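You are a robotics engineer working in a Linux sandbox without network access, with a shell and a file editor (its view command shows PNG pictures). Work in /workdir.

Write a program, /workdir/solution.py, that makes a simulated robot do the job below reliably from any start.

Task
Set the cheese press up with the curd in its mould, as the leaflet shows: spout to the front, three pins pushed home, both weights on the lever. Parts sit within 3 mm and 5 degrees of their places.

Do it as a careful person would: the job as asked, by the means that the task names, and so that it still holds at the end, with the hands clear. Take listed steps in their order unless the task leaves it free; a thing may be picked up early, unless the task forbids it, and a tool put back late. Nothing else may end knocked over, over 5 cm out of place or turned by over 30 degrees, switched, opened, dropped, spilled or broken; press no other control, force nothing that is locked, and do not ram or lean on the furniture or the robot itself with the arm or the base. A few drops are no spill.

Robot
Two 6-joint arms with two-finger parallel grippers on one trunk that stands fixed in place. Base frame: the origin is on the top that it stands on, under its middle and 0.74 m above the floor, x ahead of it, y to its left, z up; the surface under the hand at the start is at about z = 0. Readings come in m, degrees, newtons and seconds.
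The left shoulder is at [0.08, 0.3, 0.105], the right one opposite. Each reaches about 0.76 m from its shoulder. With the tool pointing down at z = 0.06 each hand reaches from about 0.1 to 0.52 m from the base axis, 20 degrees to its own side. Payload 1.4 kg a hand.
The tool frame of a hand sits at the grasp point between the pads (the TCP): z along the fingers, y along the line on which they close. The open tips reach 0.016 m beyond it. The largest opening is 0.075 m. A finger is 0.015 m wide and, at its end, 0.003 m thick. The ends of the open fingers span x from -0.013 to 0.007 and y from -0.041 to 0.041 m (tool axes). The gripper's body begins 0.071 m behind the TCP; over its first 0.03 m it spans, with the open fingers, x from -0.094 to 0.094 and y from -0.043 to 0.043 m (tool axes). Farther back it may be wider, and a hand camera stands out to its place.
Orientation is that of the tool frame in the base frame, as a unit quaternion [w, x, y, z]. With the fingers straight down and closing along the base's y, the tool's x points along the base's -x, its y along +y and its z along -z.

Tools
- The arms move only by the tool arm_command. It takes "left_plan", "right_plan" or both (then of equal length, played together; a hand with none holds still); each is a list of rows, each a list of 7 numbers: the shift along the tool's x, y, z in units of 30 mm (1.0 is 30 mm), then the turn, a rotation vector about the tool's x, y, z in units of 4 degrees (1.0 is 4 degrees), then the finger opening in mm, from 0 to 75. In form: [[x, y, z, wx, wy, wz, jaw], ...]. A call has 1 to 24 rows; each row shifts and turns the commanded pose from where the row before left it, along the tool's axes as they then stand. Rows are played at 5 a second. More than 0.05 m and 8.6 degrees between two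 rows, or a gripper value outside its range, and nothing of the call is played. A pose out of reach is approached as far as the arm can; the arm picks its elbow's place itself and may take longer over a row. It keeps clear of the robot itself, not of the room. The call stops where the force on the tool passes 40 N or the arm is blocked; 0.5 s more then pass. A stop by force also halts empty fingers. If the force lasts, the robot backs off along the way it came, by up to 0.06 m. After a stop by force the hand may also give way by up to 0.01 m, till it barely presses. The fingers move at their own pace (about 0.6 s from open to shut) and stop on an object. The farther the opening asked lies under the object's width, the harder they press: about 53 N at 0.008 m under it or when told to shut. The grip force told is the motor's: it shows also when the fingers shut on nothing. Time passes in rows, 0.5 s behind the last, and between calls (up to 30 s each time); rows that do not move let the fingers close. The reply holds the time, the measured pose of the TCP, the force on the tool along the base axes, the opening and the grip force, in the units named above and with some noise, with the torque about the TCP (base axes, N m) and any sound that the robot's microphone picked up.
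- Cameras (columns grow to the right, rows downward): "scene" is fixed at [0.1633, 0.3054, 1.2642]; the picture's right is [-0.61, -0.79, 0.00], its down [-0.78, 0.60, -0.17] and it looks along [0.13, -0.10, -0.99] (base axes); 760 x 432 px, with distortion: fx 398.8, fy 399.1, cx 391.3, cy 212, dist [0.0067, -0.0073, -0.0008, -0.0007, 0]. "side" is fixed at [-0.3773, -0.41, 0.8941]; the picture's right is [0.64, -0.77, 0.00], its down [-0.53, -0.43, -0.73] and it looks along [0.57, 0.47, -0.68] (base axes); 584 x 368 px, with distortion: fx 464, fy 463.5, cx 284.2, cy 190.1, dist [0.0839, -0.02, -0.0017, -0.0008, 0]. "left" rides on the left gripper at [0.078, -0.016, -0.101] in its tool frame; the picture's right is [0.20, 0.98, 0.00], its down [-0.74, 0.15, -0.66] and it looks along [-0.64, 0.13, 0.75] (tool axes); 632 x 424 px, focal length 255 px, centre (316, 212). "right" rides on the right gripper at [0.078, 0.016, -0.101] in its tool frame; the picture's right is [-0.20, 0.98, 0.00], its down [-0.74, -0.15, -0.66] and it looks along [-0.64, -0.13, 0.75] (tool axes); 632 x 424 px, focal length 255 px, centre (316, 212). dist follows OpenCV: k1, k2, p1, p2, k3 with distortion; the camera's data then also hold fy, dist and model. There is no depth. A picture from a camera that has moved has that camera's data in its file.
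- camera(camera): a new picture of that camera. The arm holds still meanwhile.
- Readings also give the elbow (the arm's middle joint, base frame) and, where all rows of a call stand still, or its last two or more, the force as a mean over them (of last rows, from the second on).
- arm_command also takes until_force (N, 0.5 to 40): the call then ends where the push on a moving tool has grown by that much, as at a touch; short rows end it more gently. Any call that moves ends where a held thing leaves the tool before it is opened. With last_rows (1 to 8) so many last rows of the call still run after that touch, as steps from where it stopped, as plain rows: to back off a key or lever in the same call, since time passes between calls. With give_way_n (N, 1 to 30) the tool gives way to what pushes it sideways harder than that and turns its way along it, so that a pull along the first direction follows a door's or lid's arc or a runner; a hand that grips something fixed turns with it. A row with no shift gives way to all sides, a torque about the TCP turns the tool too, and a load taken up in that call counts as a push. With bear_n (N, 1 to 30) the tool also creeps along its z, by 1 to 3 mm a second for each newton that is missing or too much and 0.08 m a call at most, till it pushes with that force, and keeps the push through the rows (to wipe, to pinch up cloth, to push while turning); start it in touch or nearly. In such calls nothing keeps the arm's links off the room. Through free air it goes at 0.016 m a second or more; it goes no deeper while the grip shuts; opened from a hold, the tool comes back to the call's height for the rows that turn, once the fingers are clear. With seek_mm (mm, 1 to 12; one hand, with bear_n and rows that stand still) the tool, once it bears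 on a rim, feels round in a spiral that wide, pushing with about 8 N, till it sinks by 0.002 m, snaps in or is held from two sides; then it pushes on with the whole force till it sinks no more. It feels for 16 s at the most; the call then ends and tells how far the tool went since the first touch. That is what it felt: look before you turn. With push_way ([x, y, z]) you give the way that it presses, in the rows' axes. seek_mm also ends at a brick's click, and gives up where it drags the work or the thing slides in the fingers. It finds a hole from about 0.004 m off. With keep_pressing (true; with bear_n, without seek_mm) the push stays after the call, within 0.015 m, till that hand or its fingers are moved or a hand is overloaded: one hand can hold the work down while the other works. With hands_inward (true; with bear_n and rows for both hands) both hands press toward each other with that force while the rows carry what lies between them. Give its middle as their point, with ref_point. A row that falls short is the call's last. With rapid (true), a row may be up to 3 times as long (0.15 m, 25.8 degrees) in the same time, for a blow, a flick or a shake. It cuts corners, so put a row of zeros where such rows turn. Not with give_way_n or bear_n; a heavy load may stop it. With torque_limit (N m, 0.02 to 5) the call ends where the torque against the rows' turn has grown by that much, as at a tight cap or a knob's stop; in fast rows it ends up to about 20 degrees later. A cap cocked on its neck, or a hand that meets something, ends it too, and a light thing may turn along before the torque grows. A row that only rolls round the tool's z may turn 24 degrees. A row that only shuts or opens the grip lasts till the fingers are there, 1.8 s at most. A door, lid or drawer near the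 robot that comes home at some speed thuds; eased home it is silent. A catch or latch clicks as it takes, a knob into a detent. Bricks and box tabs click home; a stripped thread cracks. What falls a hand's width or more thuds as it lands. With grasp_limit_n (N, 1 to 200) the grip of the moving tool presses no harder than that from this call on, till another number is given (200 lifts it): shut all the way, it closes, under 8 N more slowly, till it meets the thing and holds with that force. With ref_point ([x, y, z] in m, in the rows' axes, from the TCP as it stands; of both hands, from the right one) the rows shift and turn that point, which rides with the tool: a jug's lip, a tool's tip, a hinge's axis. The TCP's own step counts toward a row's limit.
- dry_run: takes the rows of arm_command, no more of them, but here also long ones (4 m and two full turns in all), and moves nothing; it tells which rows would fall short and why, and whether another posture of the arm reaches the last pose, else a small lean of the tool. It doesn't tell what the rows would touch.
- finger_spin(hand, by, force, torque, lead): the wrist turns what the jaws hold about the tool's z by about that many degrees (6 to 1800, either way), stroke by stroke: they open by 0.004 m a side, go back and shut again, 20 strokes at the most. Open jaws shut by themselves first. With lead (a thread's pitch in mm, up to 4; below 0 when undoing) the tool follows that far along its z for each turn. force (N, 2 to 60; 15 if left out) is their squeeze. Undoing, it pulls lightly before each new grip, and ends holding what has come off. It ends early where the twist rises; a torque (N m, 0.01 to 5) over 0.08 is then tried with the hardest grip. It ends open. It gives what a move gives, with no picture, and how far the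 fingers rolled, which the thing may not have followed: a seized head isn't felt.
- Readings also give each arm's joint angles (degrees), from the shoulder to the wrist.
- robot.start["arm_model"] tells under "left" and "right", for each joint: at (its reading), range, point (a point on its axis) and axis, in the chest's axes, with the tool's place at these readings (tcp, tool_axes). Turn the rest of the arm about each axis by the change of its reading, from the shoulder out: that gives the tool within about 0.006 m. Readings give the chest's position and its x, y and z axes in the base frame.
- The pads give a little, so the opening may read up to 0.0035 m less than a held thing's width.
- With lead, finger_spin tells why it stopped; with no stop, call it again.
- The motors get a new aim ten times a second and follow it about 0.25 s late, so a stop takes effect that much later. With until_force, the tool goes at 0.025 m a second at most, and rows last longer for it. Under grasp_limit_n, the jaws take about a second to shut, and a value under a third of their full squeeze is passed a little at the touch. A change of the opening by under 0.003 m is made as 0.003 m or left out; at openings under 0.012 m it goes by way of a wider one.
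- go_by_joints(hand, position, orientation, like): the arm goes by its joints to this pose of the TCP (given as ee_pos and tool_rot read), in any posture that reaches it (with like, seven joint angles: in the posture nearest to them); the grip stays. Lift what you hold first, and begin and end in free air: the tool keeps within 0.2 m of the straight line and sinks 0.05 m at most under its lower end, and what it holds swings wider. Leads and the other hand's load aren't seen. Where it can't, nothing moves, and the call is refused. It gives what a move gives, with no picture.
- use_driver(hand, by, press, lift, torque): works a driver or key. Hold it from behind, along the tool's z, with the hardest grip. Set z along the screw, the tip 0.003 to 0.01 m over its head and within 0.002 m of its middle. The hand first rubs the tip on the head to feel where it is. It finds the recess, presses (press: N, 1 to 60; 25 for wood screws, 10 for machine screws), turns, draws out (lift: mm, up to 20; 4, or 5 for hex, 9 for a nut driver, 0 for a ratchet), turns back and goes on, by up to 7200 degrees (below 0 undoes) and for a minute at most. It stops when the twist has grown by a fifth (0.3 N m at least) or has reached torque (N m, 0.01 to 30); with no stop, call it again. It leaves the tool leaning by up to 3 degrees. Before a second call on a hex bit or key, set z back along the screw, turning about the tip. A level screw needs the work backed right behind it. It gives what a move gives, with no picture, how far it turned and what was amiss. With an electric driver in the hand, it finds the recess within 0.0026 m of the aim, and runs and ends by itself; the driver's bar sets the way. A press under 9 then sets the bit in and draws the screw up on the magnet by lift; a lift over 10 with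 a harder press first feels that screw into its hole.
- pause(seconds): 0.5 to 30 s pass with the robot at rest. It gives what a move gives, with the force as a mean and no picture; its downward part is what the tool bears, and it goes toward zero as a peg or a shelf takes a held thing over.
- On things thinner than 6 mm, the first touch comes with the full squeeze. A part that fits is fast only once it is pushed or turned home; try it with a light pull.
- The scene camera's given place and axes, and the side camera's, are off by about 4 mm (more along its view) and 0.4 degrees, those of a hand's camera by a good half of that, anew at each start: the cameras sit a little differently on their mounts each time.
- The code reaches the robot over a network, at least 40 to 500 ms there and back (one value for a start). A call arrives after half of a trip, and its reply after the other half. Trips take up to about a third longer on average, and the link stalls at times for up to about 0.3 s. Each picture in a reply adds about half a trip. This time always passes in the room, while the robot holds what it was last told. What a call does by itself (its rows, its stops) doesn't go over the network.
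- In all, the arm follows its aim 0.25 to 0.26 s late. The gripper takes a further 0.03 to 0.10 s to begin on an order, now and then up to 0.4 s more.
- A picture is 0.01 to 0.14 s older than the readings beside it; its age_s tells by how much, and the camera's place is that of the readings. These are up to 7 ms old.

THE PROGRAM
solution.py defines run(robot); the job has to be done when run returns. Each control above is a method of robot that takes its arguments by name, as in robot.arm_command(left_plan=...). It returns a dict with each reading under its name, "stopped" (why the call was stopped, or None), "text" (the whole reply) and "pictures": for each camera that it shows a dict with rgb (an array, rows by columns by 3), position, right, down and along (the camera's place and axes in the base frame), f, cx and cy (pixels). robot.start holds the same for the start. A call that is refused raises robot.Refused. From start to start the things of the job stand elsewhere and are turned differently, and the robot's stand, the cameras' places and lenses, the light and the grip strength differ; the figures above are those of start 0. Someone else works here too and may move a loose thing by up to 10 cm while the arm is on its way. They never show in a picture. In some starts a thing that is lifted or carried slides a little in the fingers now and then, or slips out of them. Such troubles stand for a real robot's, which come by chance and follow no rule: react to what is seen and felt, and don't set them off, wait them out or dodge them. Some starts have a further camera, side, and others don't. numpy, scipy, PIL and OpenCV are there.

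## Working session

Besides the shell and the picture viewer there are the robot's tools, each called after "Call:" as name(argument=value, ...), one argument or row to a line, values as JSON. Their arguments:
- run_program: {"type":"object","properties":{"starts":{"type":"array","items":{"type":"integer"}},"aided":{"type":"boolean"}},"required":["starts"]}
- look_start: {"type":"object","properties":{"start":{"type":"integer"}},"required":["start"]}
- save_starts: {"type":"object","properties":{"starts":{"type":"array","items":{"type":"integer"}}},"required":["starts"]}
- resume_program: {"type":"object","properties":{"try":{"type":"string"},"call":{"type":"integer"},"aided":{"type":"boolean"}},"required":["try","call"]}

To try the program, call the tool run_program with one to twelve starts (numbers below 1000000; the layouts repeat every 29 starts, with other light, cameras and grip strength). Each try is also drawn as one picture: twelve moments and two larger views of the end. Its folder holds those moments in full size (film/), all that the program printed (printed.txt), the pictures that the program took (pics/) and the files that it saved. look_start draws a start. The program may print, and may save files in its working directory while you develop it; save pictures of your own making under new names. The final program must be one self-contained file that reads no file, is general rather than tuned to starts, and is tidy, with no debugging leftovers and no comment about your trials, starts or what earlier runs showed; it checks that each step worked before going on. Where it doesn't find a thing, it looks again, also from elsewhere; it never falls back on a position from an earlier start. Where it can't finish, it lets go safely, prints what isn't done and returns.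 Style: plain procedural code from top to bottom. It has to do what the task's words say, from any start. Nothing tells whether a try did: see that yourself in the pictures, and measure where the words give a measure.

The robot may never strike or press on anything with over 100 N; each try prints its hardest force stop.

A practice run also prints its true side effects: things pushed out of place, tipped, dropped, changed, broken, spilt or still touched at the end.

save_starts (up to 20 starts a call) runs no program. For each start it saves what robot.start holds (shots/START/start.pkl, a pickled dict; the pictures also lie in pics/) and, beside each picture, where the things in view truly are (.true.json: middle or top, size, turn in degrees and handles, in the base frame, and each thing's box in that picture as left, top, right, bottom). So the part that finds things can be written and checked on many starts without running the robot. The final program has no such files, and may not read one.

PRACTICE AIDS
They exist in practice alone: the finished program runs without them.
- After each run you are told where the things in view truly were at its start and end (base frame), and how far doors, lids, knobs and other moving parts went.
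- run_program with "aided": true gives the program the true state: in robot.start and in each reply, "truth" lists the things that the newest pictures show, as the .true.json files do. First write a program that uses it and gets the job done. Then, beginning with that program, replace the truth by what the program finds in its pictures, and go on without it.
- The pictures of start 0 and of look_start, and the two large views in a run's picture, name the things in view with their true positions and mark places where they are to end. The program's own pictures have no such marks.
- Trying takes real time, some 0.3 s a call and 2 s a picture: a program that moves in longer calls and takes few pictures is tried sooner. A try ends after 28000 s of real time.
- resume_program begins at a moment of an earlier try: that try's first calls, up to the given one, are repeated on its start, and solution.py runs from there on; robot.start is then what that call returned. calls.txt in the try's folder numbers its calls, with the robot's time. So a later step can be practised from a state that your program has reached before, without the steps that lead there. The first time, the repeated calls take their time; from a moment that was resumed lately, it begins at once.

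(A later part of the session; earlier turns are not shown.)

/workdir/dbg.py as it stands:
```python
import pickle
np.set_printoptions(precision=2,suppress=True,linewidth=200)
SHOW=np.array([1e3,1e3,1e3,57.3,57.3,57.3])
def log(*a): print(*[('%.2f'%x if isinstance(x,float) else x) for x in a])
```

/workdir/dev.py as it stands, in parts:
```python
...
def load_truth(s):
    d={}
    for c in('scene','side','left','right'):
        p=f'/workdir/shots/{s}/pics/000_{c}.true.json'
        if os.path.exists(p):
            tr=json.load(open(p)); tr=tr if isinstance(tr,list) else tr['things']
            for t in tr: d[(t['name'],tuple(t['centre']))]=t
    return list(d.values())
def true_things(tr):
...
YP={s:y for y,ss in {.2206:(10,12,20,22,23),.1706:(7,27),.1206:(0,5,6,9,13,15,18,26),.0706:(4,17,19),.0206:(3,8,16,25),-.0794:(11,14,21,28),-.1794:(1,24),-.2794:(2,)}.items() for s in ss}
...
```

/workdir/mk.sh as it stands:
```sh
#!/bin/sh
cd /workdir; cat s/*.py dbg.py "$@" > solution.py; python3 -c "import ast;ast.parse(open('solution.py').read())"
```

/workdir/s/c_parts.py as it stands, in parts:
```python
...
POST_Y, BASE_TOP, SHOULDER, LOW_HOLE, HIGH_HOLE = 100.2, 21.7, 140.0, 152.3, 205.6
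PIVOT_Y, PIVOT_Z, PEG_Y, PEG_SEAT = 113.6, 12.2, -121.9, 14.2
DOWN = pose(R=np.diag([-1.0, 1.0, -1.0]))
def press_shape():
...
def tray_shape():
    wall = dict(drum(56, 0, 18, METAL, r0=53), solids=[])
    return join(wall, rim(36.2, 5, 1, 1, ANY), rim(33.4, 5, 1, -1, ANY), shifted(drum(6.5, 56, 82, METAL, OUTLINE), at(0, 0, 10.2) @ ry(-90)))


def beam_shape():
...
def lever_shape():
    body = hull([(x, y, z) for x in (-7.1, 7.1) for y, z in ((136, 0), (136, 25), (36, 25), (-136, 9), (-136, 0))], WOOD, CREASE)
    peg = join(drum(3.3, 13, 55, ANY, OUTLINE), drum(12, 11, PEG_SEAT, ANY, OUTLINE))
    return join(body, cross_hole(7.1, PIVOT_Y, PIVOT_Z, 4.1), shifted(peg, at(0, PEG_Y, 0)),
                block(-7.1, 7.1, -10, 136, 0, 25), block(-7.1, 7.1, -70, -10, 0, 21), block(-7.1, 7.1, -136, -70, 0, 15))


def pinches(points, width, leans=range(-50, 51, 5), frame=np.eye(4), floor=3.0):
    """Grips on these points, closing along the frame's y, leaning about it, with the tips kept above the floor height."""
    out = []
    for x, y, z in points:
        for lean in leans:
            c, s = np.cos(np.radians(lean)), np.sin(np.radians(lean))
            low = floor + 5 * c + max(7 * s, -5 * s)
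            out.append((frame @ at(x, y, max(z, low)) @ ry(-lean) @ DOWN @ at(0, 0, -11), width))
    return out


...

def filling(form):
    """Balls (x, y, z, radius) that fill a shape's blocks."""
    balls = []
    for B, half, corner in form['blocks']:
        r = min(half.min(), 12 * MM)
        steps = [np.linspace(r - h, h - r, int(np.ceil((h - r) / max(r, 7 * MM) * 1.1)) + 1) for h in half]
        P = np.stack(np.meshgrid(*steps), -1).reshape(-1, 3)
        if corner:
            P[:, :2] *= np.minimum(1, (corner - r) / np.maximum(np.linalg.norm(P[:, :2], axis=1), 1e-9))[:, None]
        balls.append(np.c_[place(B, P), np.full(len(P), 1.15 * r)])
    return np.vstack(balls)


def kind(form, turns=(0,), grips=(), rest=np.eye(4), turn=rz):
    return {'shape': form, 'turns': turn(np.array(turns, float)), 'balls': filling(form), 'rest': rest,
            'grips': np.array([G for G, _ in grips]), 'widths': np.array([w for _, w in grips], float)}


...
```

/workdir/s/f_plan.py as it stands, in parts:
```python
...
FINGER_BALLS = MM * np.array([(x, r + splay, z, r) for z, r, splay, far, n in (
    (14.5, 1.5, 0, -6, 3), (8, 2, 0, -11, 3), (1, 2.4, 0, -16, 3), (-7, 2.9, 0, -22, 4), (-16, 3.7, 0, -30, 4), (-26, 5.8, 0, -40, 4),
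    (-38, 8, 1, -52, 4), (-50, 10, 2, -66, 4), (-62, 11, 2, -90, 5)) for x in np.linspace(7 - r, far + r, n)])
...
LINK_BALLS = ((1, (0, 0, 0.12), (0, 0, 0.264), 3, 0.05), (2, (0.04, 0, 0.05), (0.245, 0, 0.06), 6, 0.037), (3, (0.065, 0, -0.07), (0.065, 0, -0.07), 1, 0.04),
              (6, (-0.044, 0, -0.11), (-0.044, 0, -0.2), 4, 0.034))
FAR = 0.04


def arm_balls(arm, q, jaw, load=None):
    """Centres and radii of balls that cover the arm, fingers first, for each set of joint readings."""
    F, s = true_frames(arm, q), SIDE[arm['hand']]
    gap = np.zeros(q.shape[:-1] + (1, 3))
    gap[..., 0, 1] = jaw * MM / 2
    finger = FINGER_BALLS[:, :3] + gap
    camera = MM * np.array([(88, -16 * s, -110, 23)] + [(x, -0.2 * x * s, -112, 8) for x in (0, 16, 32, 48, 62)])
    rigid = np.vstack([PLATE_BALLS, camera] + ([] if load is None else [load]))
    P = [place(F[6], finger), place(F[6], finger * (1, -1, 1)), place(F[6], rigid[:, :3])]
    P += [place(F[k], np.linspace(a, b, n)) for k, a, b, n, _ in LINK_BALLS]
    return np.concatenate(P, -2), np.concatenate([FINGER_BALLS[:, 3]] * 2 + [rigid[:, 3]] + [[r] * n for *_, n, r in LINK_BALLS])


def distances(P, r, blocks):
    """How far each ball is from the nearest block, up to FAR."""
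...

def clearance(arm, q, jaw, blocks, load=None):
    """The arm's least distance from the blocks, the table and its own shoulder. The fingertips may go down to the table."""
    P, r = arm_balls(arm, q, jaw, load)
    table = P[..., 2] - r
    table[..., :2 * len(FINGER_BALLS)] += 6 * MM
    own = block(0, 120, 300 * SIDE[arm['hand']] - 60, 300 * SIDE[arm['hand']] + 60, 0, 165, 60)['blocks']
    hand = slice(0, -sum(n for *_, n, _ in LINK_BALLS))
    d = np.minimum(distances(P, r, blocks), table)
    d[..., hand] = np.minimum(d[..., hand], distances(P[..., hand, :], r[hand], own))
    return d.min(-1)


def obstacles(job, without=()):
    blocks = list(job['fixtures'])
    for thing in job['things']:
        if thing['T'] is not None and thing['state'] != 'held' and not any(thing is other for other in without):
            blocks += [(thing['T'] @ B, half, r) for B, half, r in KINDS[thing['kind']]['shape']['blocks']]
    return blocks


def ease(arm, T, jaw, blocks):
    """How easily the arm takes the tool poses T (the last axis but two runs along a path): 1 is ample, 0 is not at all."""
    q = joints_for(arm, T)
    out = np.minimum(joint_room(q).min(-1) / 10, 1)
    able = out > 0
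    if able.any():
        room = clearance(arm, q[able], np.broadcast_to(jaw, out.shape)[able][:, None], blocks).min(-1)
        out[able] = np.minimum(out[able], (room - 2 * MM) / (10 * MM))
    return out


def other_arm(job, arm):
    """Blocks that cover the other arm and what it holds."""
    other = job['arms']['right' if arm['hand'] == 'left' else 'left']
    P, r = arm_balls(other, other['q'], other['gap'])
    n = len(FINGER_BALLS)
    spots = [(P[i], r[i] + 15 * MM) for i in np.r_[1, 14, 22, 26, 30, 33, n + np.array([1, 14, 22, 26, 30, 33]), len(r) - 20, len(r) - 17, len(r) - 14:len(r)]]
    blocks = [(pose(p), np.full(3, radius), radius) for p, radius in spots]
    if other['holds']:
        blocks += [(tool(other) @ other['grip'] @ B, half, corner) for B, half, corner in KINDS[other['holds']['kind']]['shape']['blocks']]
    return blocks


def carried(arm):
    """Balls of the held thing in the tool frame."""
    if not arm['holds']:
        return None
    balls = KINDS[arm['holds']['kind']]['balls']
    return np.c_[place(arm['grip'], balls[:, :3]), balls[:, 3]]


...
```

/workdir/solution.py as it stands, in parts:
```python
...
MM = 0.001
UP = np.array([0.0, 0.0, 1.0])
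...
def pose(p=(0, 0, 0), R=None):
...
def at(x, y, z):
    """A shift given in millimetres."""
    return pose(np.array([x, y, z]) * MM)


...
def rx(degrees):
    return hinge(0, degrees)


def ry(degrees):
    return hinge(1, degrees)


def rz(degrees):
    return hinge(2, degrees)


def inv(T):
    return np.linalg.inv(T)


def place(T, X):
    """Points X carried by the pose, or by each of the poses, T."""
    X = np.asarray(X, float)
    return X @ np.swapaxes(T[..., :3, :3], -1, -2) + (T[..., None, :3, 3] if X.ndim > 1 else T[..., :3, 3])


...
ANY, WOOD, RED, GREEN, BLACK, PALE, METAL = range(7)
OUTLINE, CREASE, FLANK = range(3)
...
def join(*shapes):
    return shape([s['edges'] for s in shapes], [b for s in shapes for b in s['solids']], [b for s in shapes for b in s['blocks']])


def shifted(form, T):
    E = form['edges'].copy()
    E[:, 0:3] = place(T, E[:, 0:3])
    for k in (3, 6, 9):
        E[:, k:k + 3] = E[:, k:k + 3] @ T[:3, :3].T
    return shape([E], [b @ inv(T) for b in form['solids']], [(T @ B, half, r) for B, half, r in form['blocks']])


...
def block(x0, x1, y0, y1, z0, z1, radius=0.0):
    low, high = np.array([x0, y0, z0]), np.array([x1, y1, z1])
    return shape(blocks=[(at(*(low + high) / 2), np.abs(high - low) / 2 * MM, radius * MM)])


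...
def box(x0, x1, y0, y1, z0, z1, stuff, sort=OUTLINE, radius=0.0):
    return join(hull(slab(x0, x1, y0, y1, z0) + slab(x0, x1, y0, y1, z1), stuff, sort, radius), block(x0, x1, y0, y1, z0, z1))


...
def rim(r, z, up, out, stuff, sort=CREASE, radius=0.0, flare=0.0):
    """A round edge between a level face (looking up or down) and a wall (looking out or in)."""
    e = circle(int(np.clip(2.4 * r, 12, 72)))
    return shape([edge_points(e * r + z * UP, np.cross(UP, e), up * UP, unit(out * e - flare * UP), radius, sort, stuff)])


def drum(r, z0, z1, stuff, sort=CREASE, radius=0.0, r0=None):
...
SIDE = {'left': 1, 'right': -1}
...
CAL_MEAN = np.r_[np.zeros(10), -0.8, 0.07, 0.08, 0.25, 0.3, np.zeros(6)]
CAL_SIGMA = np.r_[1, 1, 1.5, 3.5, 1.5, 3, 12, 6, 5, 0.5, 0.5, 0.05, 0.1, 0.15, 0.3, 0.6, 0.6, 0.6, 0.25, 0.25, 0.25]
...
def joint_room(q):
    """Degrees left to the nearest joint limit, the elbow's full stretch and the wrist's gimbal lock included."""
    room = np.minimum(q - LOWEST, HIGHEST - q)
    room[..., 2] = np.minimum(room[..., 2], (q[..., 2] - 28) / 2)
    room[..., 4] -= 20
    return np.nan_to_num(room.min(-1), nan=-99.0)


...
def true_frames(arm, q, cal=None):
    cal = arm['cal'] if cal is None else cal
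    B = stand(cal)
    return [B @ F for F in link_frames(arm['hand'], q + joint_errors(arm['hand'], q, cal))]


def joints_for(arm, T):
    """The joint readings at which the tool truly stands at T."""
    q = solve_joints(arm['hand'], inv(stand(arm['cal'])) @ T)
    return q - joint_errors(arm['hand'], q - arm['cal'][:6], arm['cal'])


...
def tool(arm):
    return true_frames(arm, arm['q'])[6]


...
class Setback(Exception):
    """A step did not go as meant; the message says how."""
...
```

View /workdir/v/a.png

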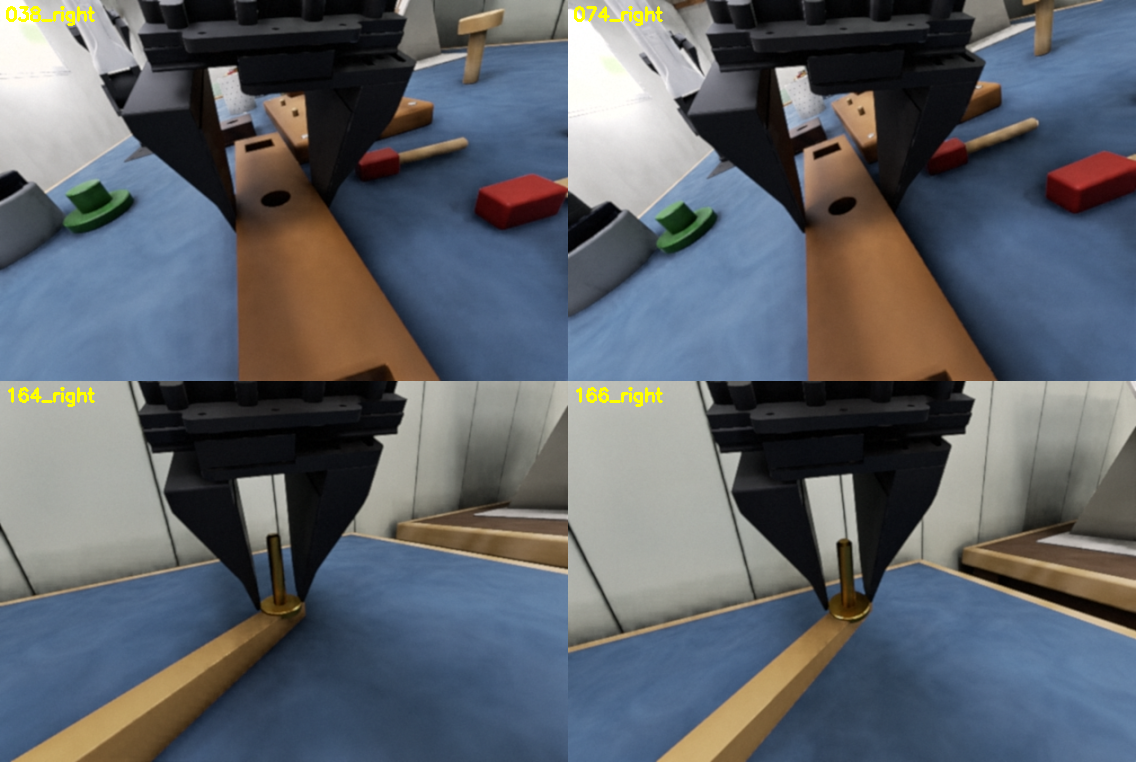

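```bash
cd /workdir
python3 - <<'E'
s=open('s/c_parts.py').read()
a=s.index("def pinches("); b=s.index("def filling(")
s=s[:a]+'''def pinches(spots, z, width, leans, frame=np.eye(4), floor=3.0, cost=0.0, best_lean=20):
    """Grips at these spots along the frame's x: closing along its y, leaning about that, with the tips above the floor.
    Each is the tool's pose, the width between the pads and a cost."""
    out = []
    for x in spots:
        for lean in leans:
            c, s = np.cos(np.radians(lean)), np.sin(np.radians(lean))
            height = max(z, floor + 5 * c + max(7 * s, -6 * s))
            out.append((frame @ at(x, 0, height) @ ry(-lean) @ DOWN @ at(0, 0, -11), width, cost + (x / 130) ** 2 + ((lean - best_lean) / 110) ** 2))
    return out


def flat_pinches(spots, thickness):
    """Grips on a long part's top and bottom faces, with the tool level. They can be taken only in the air."""
    return [grip for y in spots for side in (90, -90) for roll in (90, -90)
            for grip in pinches([0], -2, thickness, range(-45, 46, 15), at(0, y, thickness / 2) @ rz(side) @ rx(roll), -99, (y / 200) ** 2, 0)]


'''+s[b:]
a=s.index("def kind(")
s=s[:a]+'''def kind(form, turns=(0,), grips=(), squeeze=200, rest=np.eye(4)):
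    """A sort of thing: its shape, the turns that leave it the same, its grips and how hard it may be squeezed (N)."""
    poses, widths, costs = (np.array([grip[k] for grip in grips], float) for k in range(3))
    return {'shape': form, 'balls': filling(form), 'turns': rz(np.array(turns, float)), 'rest': rest,
            'grips': poses, 'widths': widths, 'costs': costs, 'squeeze': squeeze}


def catalogue():
    round_, leans = range(0, 360, 15), range(-40, 51, 5)
    by_rim = [grip for a in range(0, 360, 15) if abs(a - 90) > 20 for turn in (0, 180)
              for grip in pinches([0], 0, 2, range(-10, 41, 10), rz(a) @ at(0, 52.6, 0) @ rx(-9.5) @ rz(turn), 5)]
    by_head = [grip for turn in (0, 180) for grip in pinches([0], 0, 16, leans, at(-25, 0, 0) @ rz(turn), -5.5)]
    beam_grips = pinches(range(-90, 91, 15), 10, 46, leans, rz(90), 4) + flat_pinches((-50, -25, 25, 50), 24)[::1]
    lever_grips = [grip for turn in (90, -90) for grip in pinches(range(-75, 76, 15), 11, 14.2, leans, rz(turn), 3)] + flat_pinches((50, 62), 25)
    pin = join(box(-39, -11.5, -8, 8, -8, 8, RED, radius=2), shifted(drum(4, -13, 39, WOOD, OUTLINE, 1), ry(90)))
    return {
        'press': kind(press_shape()),
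        'tray': kind(tray_shape(), grips=by_rim),
        'mould': kind(join(drum(33, 0, 78, PALE, OUTLINE), rim(29.7, 78, 1, -1, PALE)), round_, pinches([0], 52, 66, range(-10, 46, 5)), 20),
        'curd': kind(drum(29, 0, 58, PALE, OUTLINE, 4.5), round_, pinches([0], 43, 58, range(0, 41, 5)), 4),
        'follower': kind(join(drum(29, 0, 10.7, GREEN), drum(13.6, 9, 34, GREEN)), round_, pinches([0], 24, 27.2, range(-10, 46, 5))),
        'beam': kind(beam_shape(), (0, 180), beam_grips),
        'pin': kind(pin, grips=by_head, rest=at(0, 0, 8)),
        'plunger': kind(join(drum(20, 60.3, 74, WOOD), drum(7.6, 0, 62, WOOD, OUTLINE)), round_, pinches([0], 63, 40, range(-10, 56, 5), floor=56)),
        'lever': kind(lever_shape(), grips=lever_grips),
        'weight': kind(join(drum(26, 0, 17, BLACK, OUTLINE), rim(4.7, 17, 1, -1, BLACK)), round_, pinches([0], 0, 52, range(-10, 51, 5), floor=2.5)),
        'plunger stand': kind(box(-28, 28, -28, 28, 0, 26, WOOD), (0, 90, 180, 270)),
        'curd stand': kind(drum(40, 0, 6, PALE, OUTLINE), round_),
    }


def leaflet_step(name, sort, seat, entries, way=UP, onto=None, stop=0.0, push=0.0):
    """A part goes to its seat on the press, or on the part of an earlier step. It comes from the given way and meets
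    openings at the entries (mm before the seat). It is let go at the stop, after a push of so many millimetres."""
    return {'name': name, 'kind': sort, 'seat': seat, 'entries': entries, 'way': np.array(way, float), 'onto': onto, 'stop': stop, 'push': push}


KINDS = catalogue()
FRONT = (-1, 0, 0)
LEAFLET = [
    leaflet_step('tray', 'tray', at(0, 0, BASE_TOP), (9,)),
    leaflet_step('mould', 'mould', at(0, 0, 1.5), (4,), onto='tray'),
    leaflet_step('curd', 'curd', at(0, 0, 0), (78,), onto='mould', stop=46),
    leaflet_step('follower', 'follower', at(0, 0, 58), (20,), onto='mould', stop=2),
    leaflet_step('beam', 'beam', at(0, 0, SHOULDER), (85, 33)),
    leaflet_step('left pin', 'pin', at(-11.5, POST_Y, LOW_HOLE), (50.5, 40), FRONT, push=6),
    leaflet_step('right pin', 'pin', at(-11.5, -POST_Y, LOW_HOLE), (50.5, 40), FRONT, push=6),
    leaflet_step('plunger', 'plunger', at(0, 0, 115.2), (49,)),
    leaflet_step('lever', 'lever', at(0, POST_Y - PIVOT_Y, HIGH_HOLE - PIVOT_Z), (34,), (0, -1, 0)),
    leaflet_step('lever pin', 'pin', at(-1, POST_Y, HIGH_HOLE), (50.5, 45), FRONT, push=6),
    leaflet_step('first weight', 'weight', at(0, PEG_Y, PEG_SEAT), (41,), onto='lever', stop=3),
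    leaflet_step('second weight', 'weight', at(0, PEG_Y, PEG_SEAT + 17), (24,), onto='lever', stop=3),
]


'''
s=s.replace("[::1]","")
open('s/c_parts.py','w').write(s)
s=open('s/f_plan.py').read()
s=s.replace("[(88, -16 * s, -110, 23)]","[(86, -16 * s, -110, 19)]")
a=s.index("def clearance("); b=s.index("def obstacles(")
s=s[:a]+'''def clearance(arm, q, jaw, blocks, load=None):
    """The arm's least distance from the blocks, the table and its own shoulder. The fingertips are given some grace."""
    P, r = arm_balls(arm, q, jaw, load)
    y = 300 * SIDE[arm['hand']]
    d = np.minimum(distances(P, r, blocks), P[..., 2] - r)
    d[..., :-LINKS] = np.minimum(d[..., :-LINKS], distances(P[..., :-LINKS, :], r[:-LINKS], block(0, 120, y - 60, y + 60, 0, 165, 60)['blocks']))
    return (d + np.maximum(9 * MM - 1.4 * r, 0) * (np.arange(len(r)) < FINGERS)).min(-1)


'''+s[b:]
s=s.replace("FAR = 0.04\n","FINGERS, LINKS, FAR = 2 * len(FINGER_BALLS), sum(n for *_, n, _ in LINK_BALLS), 0.04\n")
a=s.index("def ease("); b=s.index("def other_arm(")
s=s[:a]+'''def ease(arm, T, jaw, blocks):
    """How easily the arm takes paths of tool poses: 1 is ample, below 0 is not at all."""
    q = joints_for(arm, T)
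    reach = np.minimum(joint_room(q).min(-1) / 10, 1)
    room, able = np.zeros(reach.shape), reach > 0
    if able.any():
        room[able] = np.minimum((clearance(arm, q[able], np.broadcast_to(jaw, able.shape)[able][:, None], blocks).min(-1) - 3 * MM) / (12 * MM), 1)
    twist = np.nan_to_num(((q[..., 0, 4] - 90) / 250) ** 2 + (q[..., 0, 5] / 400) ** 2)
    return np.where(able & (room > 0), 0.6 * np.minimum(reach, room) + 0.2 * (reach + room) * (1 - twist), -1)


'''+s[b:]
open('s/f_plan.py','w').write(s)
E
cat > s/i_grips.py <<'E'
# ---------------------------------------------------------------- choosing grips

def opening(width):
    return np.minimum(np.maximum(width + 14, 18), 75)


def hand_balls(arm, G, jaw):
    """The balls of the hand alone, with the tool at G."""
    q = np.array([0.0, 0, 90, 60, 90, 0])
    P, r = arm_balls(arm, q, jaw)
    keep = np.r_[:len(r) - LINKS, len(r) - 4:len(r)]
    return place(G @ inv(true_frames(arm, q)[6]), P[keep]), r[keep]


def own_grips(arm, sort):
    """Which of a sort's grips keep the hand off the thing itself."""
    K = KINDS[sort]
    fits = np.zeros(len(K['grips']), bool)
    for width in np.unique(K['widths']):
        same = K['widths'] == width
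        d = distances(*hand_balls(arm, K['grips'][same], opening(width)), K['shape']['blocks'])
        fits[same] = (d[:, FINGERS:].min(1) > 4 * MM) & ((d[:, :FINGERS].min(1) > 2 * MM) | (width < 5))
    return np.flatnonzero(fits)


def seat_of(job, step):
    """Where the step's part belongs, by the latest look at what it sits on."""
    return (job['parts'][step['onto']] if step['onto'] else job['press'])['T'] @ step['seat']


def along(job, step, mm):
    """The part's pose so far before its seat."""
    base = (job['parts'][step['onto']] if step['onto'] else job['press'])['T']
    lift = 2.5 * (step['kind'] == 'lever')
    return base @ pose((np.multiply.outer(mm, step['way']) + lift * UP) * MM) @ step['seat']


def hover(step):
    return step['entries'][0] + 7


def placing_ease(job, arm, thing, step, G, widths):
    """For each turn of the part at its seat and each grip, the ease of setting it there."""
    path = along(job, step, np.linspace(step['stop'], hover(step), 4))
    nest = [job['parts'][step['onto']]] if step['kind'] in ('curd', 'follower') else []
    T = path @ (KINDS[step['kind']]['turns'][:, None] @ G)[:, :, None]
    return ease(arm, T, opening(widths), obstacles(job, [thing] + nest))


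def approach(thing, T, airborne=False):
    """Tool poses from the grip T back to where the fingers are clear of the thing: upward, or in the air backward."""
    if airborne:
        return T[..., None, :, :] @ pose(np.outer((0, 0.025, 0.055), -UP))
    return pose(np.outer((0, 0.025, 0.055), UP)) @ T[..., None, :, :]


def grip_table(job, thing, step):
    """For each arm: the grips it can use, their ease at the seat, and their best turn and ease where the thing lies."""
    K, table = KINDS[step['kind']], {}
    for hand, arm in job['arms'].items():
        g = own_grips(arm, step['kind'])
        there = placing_ease(job, arm, thing, step, K['grips'][g], K['widths'][g]).max(0)
        G = K['turns'][:, None] @ K['grips'][g]
        here = ease(arm, approach(thing, thing['T'] @ G), opening(K['widths'][g]), obstacles(job, [thing]))
        table[hand] = {'G': G, 'width': K['widths'][g], 'cost': K['costs'][g], 'there': there, 'here': here.max(0), 'turn': here.argmax(0)}
    return table


def good_grips(options, most=24):
    """The grips that serve best at the seat, in each of the thing's turns."""
    worth = options['there'] - 0.5 * options['cost']
    best = [g for g in np.argsort(-worth)[:max(most // len(options['G']), 3) * 3:1] if options['there'][g] > 0.15]
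    turns = len(options['G'])
    return options['G'][:, best].reshape(-1, 4, 4), np.tile(options['width'][best], turns), np.tile(worth[best], turns)


def table_stop(job, arm, thing, G, width, table):
    """A free spot on the table where a thing held by G can be laid down and taken up again for its seat."""
    K, rng = KINDS[thing['kind']], np.random.default_rng(2)
    X = pose(rng.uniform((0.14, -0.55, 0), (0.52, 0.55, 0), (2500, 3))) @ rz(rng.uniform(0, 360, 2500)) @ K['rest']
    blocks = obstacles(job, [thing])
    X = X[distances(place(X, K['balls'][:, :3]), K['balls'][:, 3], blocks).min(1) > 22 * MM][:500]
    first = ease(arm, approach(thing, X @ G), opening(width), blocks)
    best = {'worth': -1}
    for i in np.argsort(0.3 * np.linalg.norm(X[:, :3, 3] - thing['T'][:3, 3], axis=1) - first)[:60]:
        for hand, options in table.items():
            G2, widths, worth = good_grips(options)
            if len(G2) and first[i] > best['worth']:
                second = np.minimum(ease(job['arms'][hand], approach(thing, X[i] @ G2), opening(widths), blocks), worth)
                best = max(best, {'worth': min(first[i], second.max()), 'T': X[i], 'taker': None}, key=lambda b: b['worth'])
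        if best['worth'] > 0.7:
            break
    return best


def air_stop(job, arm, thing, G, width, table):
    """A pose in the air where the other hand can take a thing held by G for its seat."""
    taker, rng = other(job, arm), np.random.default_rng(3)
    G2, widths, worth = good_grips(table[taker['hand']])
    X = pose(rng.uniform((0.2, -0.15, 0.12), (0.5, 0.15, 0.34), (1500, 3))) @ rz(rng.uniform(0, 360, 1500)) @ ry(rng.uniform(-50, 50, 1500))
    K, blocks = KINDS[thing['kind']], obstacles(job, [thing])
    X = X[distances(place(X, K['balls'][:, :3]), K['balls'][:, 3], blocks).min(1) >= 35 * MM]
    first = ease(arm, approach(thing, X @ G, True), opening(width), blocks)
    X, first = X[first > 0.5], first[first > 0.5]
    P, r = hand_balls(arm, G, opening(width))
    best = {'worth': -1}
    for g in np.argsort(-worth) if len(X) else ():
        P2, r2 = hand_balls(taker, G2[g], opening(widths[g]))
        between = (np.linalg.norm(P[:, None] - P2, axis=2) - r[:, None] - r2).min()
        bound = min(worth[g], (between - 30 * MM) / (30 * MM))
        if bound <= max(best['worth'], 0):
            continue
        second = np.minimum(ease(taker, approach(thing, X @ G2[g], True), opening(widths[g]), blocks), first)
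        for i in np.argsort(-second)[:8]:
            if min(second[i], bound) > max(best['worth'], 0):
                (A, a), (B, b) = (arm_balls(who, joints_for(who, X[i] @ grip), 40) for who, grip in ((arm, G), (taker, G2[g])))
                between = (np.linalg.norm(A[:, None] - B, axis=2) - a[:, None] - b).min()
                found = {'worth': min(second[i], bound, (between - 30 * MM) / (30 * MM)), 'T': X[i], 'taker': taker, 'G': G2[g], 'width': widths[g]}
                best = max(best, found, key=lambda b: b['worth'])
    return best


def best_stop(job, arm, thing, G, width, table):
    """Where a thing that is held by G should change its grip."""
    stop = table_stop(job, arm, thing, G, width, table)
    if stop['worth'] < 0.35 and thing['kind'] in ('beam', 'lever'):
        stop = max(stop, air_stop(job, arm, thing, G, width, table), key=lambda s: s['worth'])
    return stop


def choose_grip(job, thing, step):
    """The arm and grip to take a thing with: for its seat if that is easy enough, else for a stop on the way."""
    table, choices = grip_table(job, thing, step), []
    for hand, o in table.items():
        for g in np.flatnonzero(o['here'] > 0):
            choices.append({'arm': job['arms'][hand], 'G': o['G'][o['turn'][g], g], 'width': o['width'][g], 'lift': o['here'][g] - 0.5 * o['cost'][g],
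                            'direct': min(o['here'][g], o['there'][g]), 'worth': min(o['here'][g], o['there'][g]) * 0.8 + 0.1 * (o['here'][g] + o['there'][g]) - 0.5 * o['cost'][g]})
    if not choices:
        raise Setback('no grip on the ' + thing['kind'])
    direct = max(choices, key=lambda c: c['worth'] + 9 * (c['direct'] > 0.3) + 9 * (c['direct'] > 0))
    if direct['direct'] > 0.3:
        return direct
    best, order = dict(direct, worth=direct['direct'] + 0.15 * (direct['direct'] > 0)), sorted(choices, key=lambda c: -c['lift'])
    for choice in order[:2] + order[2:120:9]:
        if choice['lift'] > best['worth']:
            stop = best_stop(job, choice['arm'], thing, choice['G'], choice['width'], table)
            best = max(best, dict(choice, worth=min(stop['worth'], choice['lift']), stop=stop), key=lambda c: c['worth'])
        if best['worth'] > 0.55:
            break
    return best if best['worth'] > 0 else order[0]


E
python3 - <<'E'
s=open('/workdir/s/f_plan.py').read()
s=s.replace('''def other_arm(job, arm):
    """Blocks that cover the other arm and what it holds."""
    other = job['arms']['right' if arm['hand'] == 'left' else 'left']
''','''def other(job, arm):
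    return job['arms']['right' if arm['hand'] == 'left' else 'left']


def arm_blocks(other):
    """Blocks that cover an arm and what it holds."""
''').replace("other_arm(job, arm)","arm_blocks(other(job, arm))")
a=s.index("def arm_blocks"); b=s.index("def carried")
s=s[:a]+s[a:b].replace("other","arm")+s[b:]
open('/workdir/s/f_plan.py','w').write(s)
E
cat > p3.py <<'E'
exec(open('dev.py').read())
def sim_job(s,rng=None):
    tr=load_truth(s); job={'things':true_things(tr),'parts':{}}
    job['press']={'kind':'press','T':pose((0.358,YP[s],0)),'state':'fixed'}; job['things'].append(job['press'])
    job['fixtures']=block(-70,30,-50,50,0,900,50)['blocks']+block(790,900,-2000,2000,0,2000)['blocks']
    for t in tr:
        if 'leaflet' in t['name']: job['fixtures']+=shifted(block(-210,210,-97,97,0,265),pose(t['centre'][:2]+[0])@rz(t['yaw']))['blocks']
    job['arms']={h:{'hand':h,'cal':CAL_MEAN+(0 if rng is None else rng.normal(size=21)*CAL_SIGMA*0.8)} for h in SIDE}
    return job
if __name__=='__main__':
  for s in map(int,sys.argv[1:]):
    job=sim_job(s); out=f'{s} yp{YP[s]:.2f}:'; t0=time.time()
    for step in LEAFLET:
        cs=[]
        for th in job['things']:
            if th['kind']==step['kind'] and th['state']=='loose':
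                try: cs.append((choose_grip(job,th,step),th))
                except Setback as e: pass
        if not cs: out+=f' {step["name"]} NONE'; th=[t for t in job['things'] if t['kind']==step['kind'] and t['state']=='loose'][0]
        else:
            c,th=max(cs,key=lambda c:c[0]['worth'])
            out+=f' {step["kind"][:4]} {c["arm"]["hand"][0]}{c["worth"]:.1f}'+('' if 'stop' not in c else '*AIR' if c['stop'].get('taker') else '*TAB')
        th['T']=seat_of(job,step); th['state']='set'; job['parts'][step['name']]=th
    print(out,round(time.time()-t0),flush=True)
E
export OMP_NUM_THREADS=1; (timeout 500 python3 p3.py $(seq 0 14) > v/p3a.txt 2>&1 &  timeout 500 python3 p3.py $(seq 15 28) > v/p3b.txt 2>&1; wait); cat v/p3a.txt v/p3b.txt
```

```text
0 yp0.12: tray l0.7 moul l1.0 curd l1.0 foll l1.0 beam r0.7 pin l0.7 pin r0.7 plun l1.0 leve l0.3 pin l0.7 weig r0.7 weig l0.7 1
1 yp-0.18: tray l0.7*TAB moul r1.0 curd r1.0 foll r1.0 beam r0.2 pin r0.7 pin r0.7 plun r1.0 leve r0.3*TAB pin r0.7 weig r0.7 weig r0.7 7
2 yp-0.28: tray r0.7 moul r1.0 curd r1.0 foll r1.0 beam r0.4*AIR pin r0.7 pin r0.7 plun r1.0 leve r-0.9 pin r0.7 weig r0.7 weig r0.7 4
3 yp0.02: tray l0.7 moul l1.0 curd l1.0 foll l1.0 beam l0.5 pin l0.7 pin r0.7 plun r1.0 leve r0.7*TAB pin r0.6*TAB weig r0.7 weig r0.7 1
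4 yp0.07: tray l0.7 moul l1.0 curd l1.0 foll l1.0 beam r0.7 pin r0.6*TAB pin r0.7 plun l1.0 leve r0.7*TAB pin l0.7 weig r0.7 weig r0.7 2
5 yp0.12: tray l0.7 moul l1.0 curd l1.0 foll r1.0 beam l0.5 pin l0.7 pin r0.7 plun l1.0 leve r0.7 pin l0.7 weig r0.7 weig r0.7 1
6 yp0.12: tray l0.7 moul l1.0 curd l1.0 foll l1.0 beam l0.5 pin l0.7 pin r0.7 plun l1.0 leve l0.3 lever pin NONE weig r0.7 weig r0.7 1
7 yp0.17: tray l0.7 moul l1.0 curd l1.0 foll l1.0 beam l0.5*TAB pin l0.7 pin r0.7 plun l1.0 leve r0.6 pin l0.7 weig l0.7 weig r0.7 2
8 yp0.02: tray l0.7 moul r1.0 curd l1.0 foll l1.0 beam r0.7 pin r0.7 pin r0.7 plun r1.0 leve r0.7 pin l0.6 weig r0.7 weig r0.7 1
9 yp0.12: tray l0.7 moul l1.0 curd l1.0 foll l1.0 beam r0.7 pin l0.7 pin r0.7 plun l0.6 leve r0.6*TAB pin l0.6*TAB weig r0.7 weig r0.7 2
10 yp0.22: tray l0.7 moul l1.0 curd l1.0 foll l1.0 beam r0.1 pin l0.7 pin l0.7 plun l1.0 leve l0.5*TAB pin l0.6*TAB weig l0.7 weig l0.7 1
11 yp-0.08: tray l0.7*TAB moul l1.0 curd l1.0 foll r1.0 beam l0.6 pin r0.7 pin r0.7 plun r1.0 leve r0.6 pin r0.7 weig r0.7 weig r0.7 1
12 yp0.22: tray l0.7 moul l1.0 curd l1.0 foll l1.0 beam r0.1 pin l0.7 pin r0.7 plun l1.0 leve l0.1*AIR pin l0.7 weig l0.7 weig l0.7 1
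13 yp0.12: tray l0.7 moul l1.0 curd l1.0 foll r1.0 beam r0.6 pin l0.7 pin r0.7 plun l1.0 leve r0.7 pin r0.7*TAB weig r0.7 weig r0.7 1
14 yp-0.08: tray l0.7 moul r1.0 curd l1.0 foll l1.0 beam r0.7 pin r0.7 pin r0.7 plun r0.7 leve r0.2 pin r0.6*TAB weig r0.7 weig r0.7 1
15 yp0.12: tray l0.7 moul l1.0 curd l1.0 foll l1.0 beam r0.5 pin l0.7 pin r0.7 plun r1.0 leve r0.7 pin l0.7 weig r0.7 weig l0.7 1
16 yp0.02: tray l0.7 moul r1.0 curd l1.0 foll r1.0 beam l0.2 pin r0.7 pin r0.7 plun r1.0 leve r0.7 pin r0.3*TAB weig r0.7 weig r0.7 2
17 yp0.07: tray l0.7 moul l1.0 curd l1.0 foll r1.0 beam l0.5 pin r0.7*TAB pin r0.7 plun l1.0 leve r0.7 pin r0.7*TAB weig r0.7 weig r0.7 1
18 yp0.12: tray l0.7 moul l1.0 curd l1.0 foll l1.0 beam l0.5 pin l0.7 pin r0.7 plun l1.0 leve r0.6 pin r0.6*TAB weig r0.7 weig l0.7 1
19 yp0.07: tray l0.7 moul l1.0 curd l1.0 foll l1.0 beam r0.7 pin r0.7*TAB pin r0.7 plun l1.0 leve r0.7 pin l0.5 weig r0.7 weig r0.7 1
20 yp0.22: tray l0.7 moul l1.0 curd l1.0 foll l1.0 beam r0.1 pin l0.7 pin l0.7 plun r0.5 leve r0.5 pin l0.7 weig l0.7 weig l0.7 1
21 yp-0.08: tray l0.6 moul l1.0 curd l1.0 foll r1.0 beam l0.6 pin r0.7 pin r0.6 plun r1.0 leve r0.7*TAB lever pin NONE weig r0.7 weig r0.7 1
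22 yp0.22: tray l0.7 moul l1.0 curd l1.0 foll l1.0 beam r0.1 pin l0.7 pin l0.7 plun l1.0 leve l0.6*TAB pin l0.7 weig l0.7 weig l0.7 1
23 yp0.22: tray l0.7*TAB moul l1.0 curd l1.0 foll l1.0 beam r0.1 pin l0.7 pin r0.7 plun l0.7 leve r0.5 pin l0.4 weig l0.7 weig l0.7 1
24 yp-0.18: tray l0.7 moul r1.0 curd r0.4 foll r1.0 beam r0.2 pin r0.7 pin r0.7 plun r1.0 leve r0.3*TAB pin r0.7 weig r0.7 weig r0.7 2
25 yp0.02: tray l0.6 moul l1.0 curd l1.0 foll r1.0 beam r0.7 pin r0.6 pin r0.7 plun r1.0 leve r0.6 pin r0.6*TAB weig r0.7 weig r0.7 1
26 yp0.12: tray l0.7 moul l1.0 curd l1.0 foll l1.0 beam l0.5 pin l0.7 pin r0.7 plun l1.0 leve r0.6*TAB pin l0.6 weig r0.7 weig l0.7 1
27 yp0.17: tray l0.7 moul l1.0 curd l1.0 foll l1.0 beam l0.3 pin l0.7 pin r0.7 plun l1.0 leve r0.6 pin l0.7 weig l0.7 weig l0.7 1
28 yp-0.08: tray l0.7 moul l1.0 curd l1.0 foll r1.0 beam r0.5 pin r0.7 pin r0.7 plun r1.0 leve r0.7*TAB pin r0.7 weig r0.7 weig r0.7 1
```

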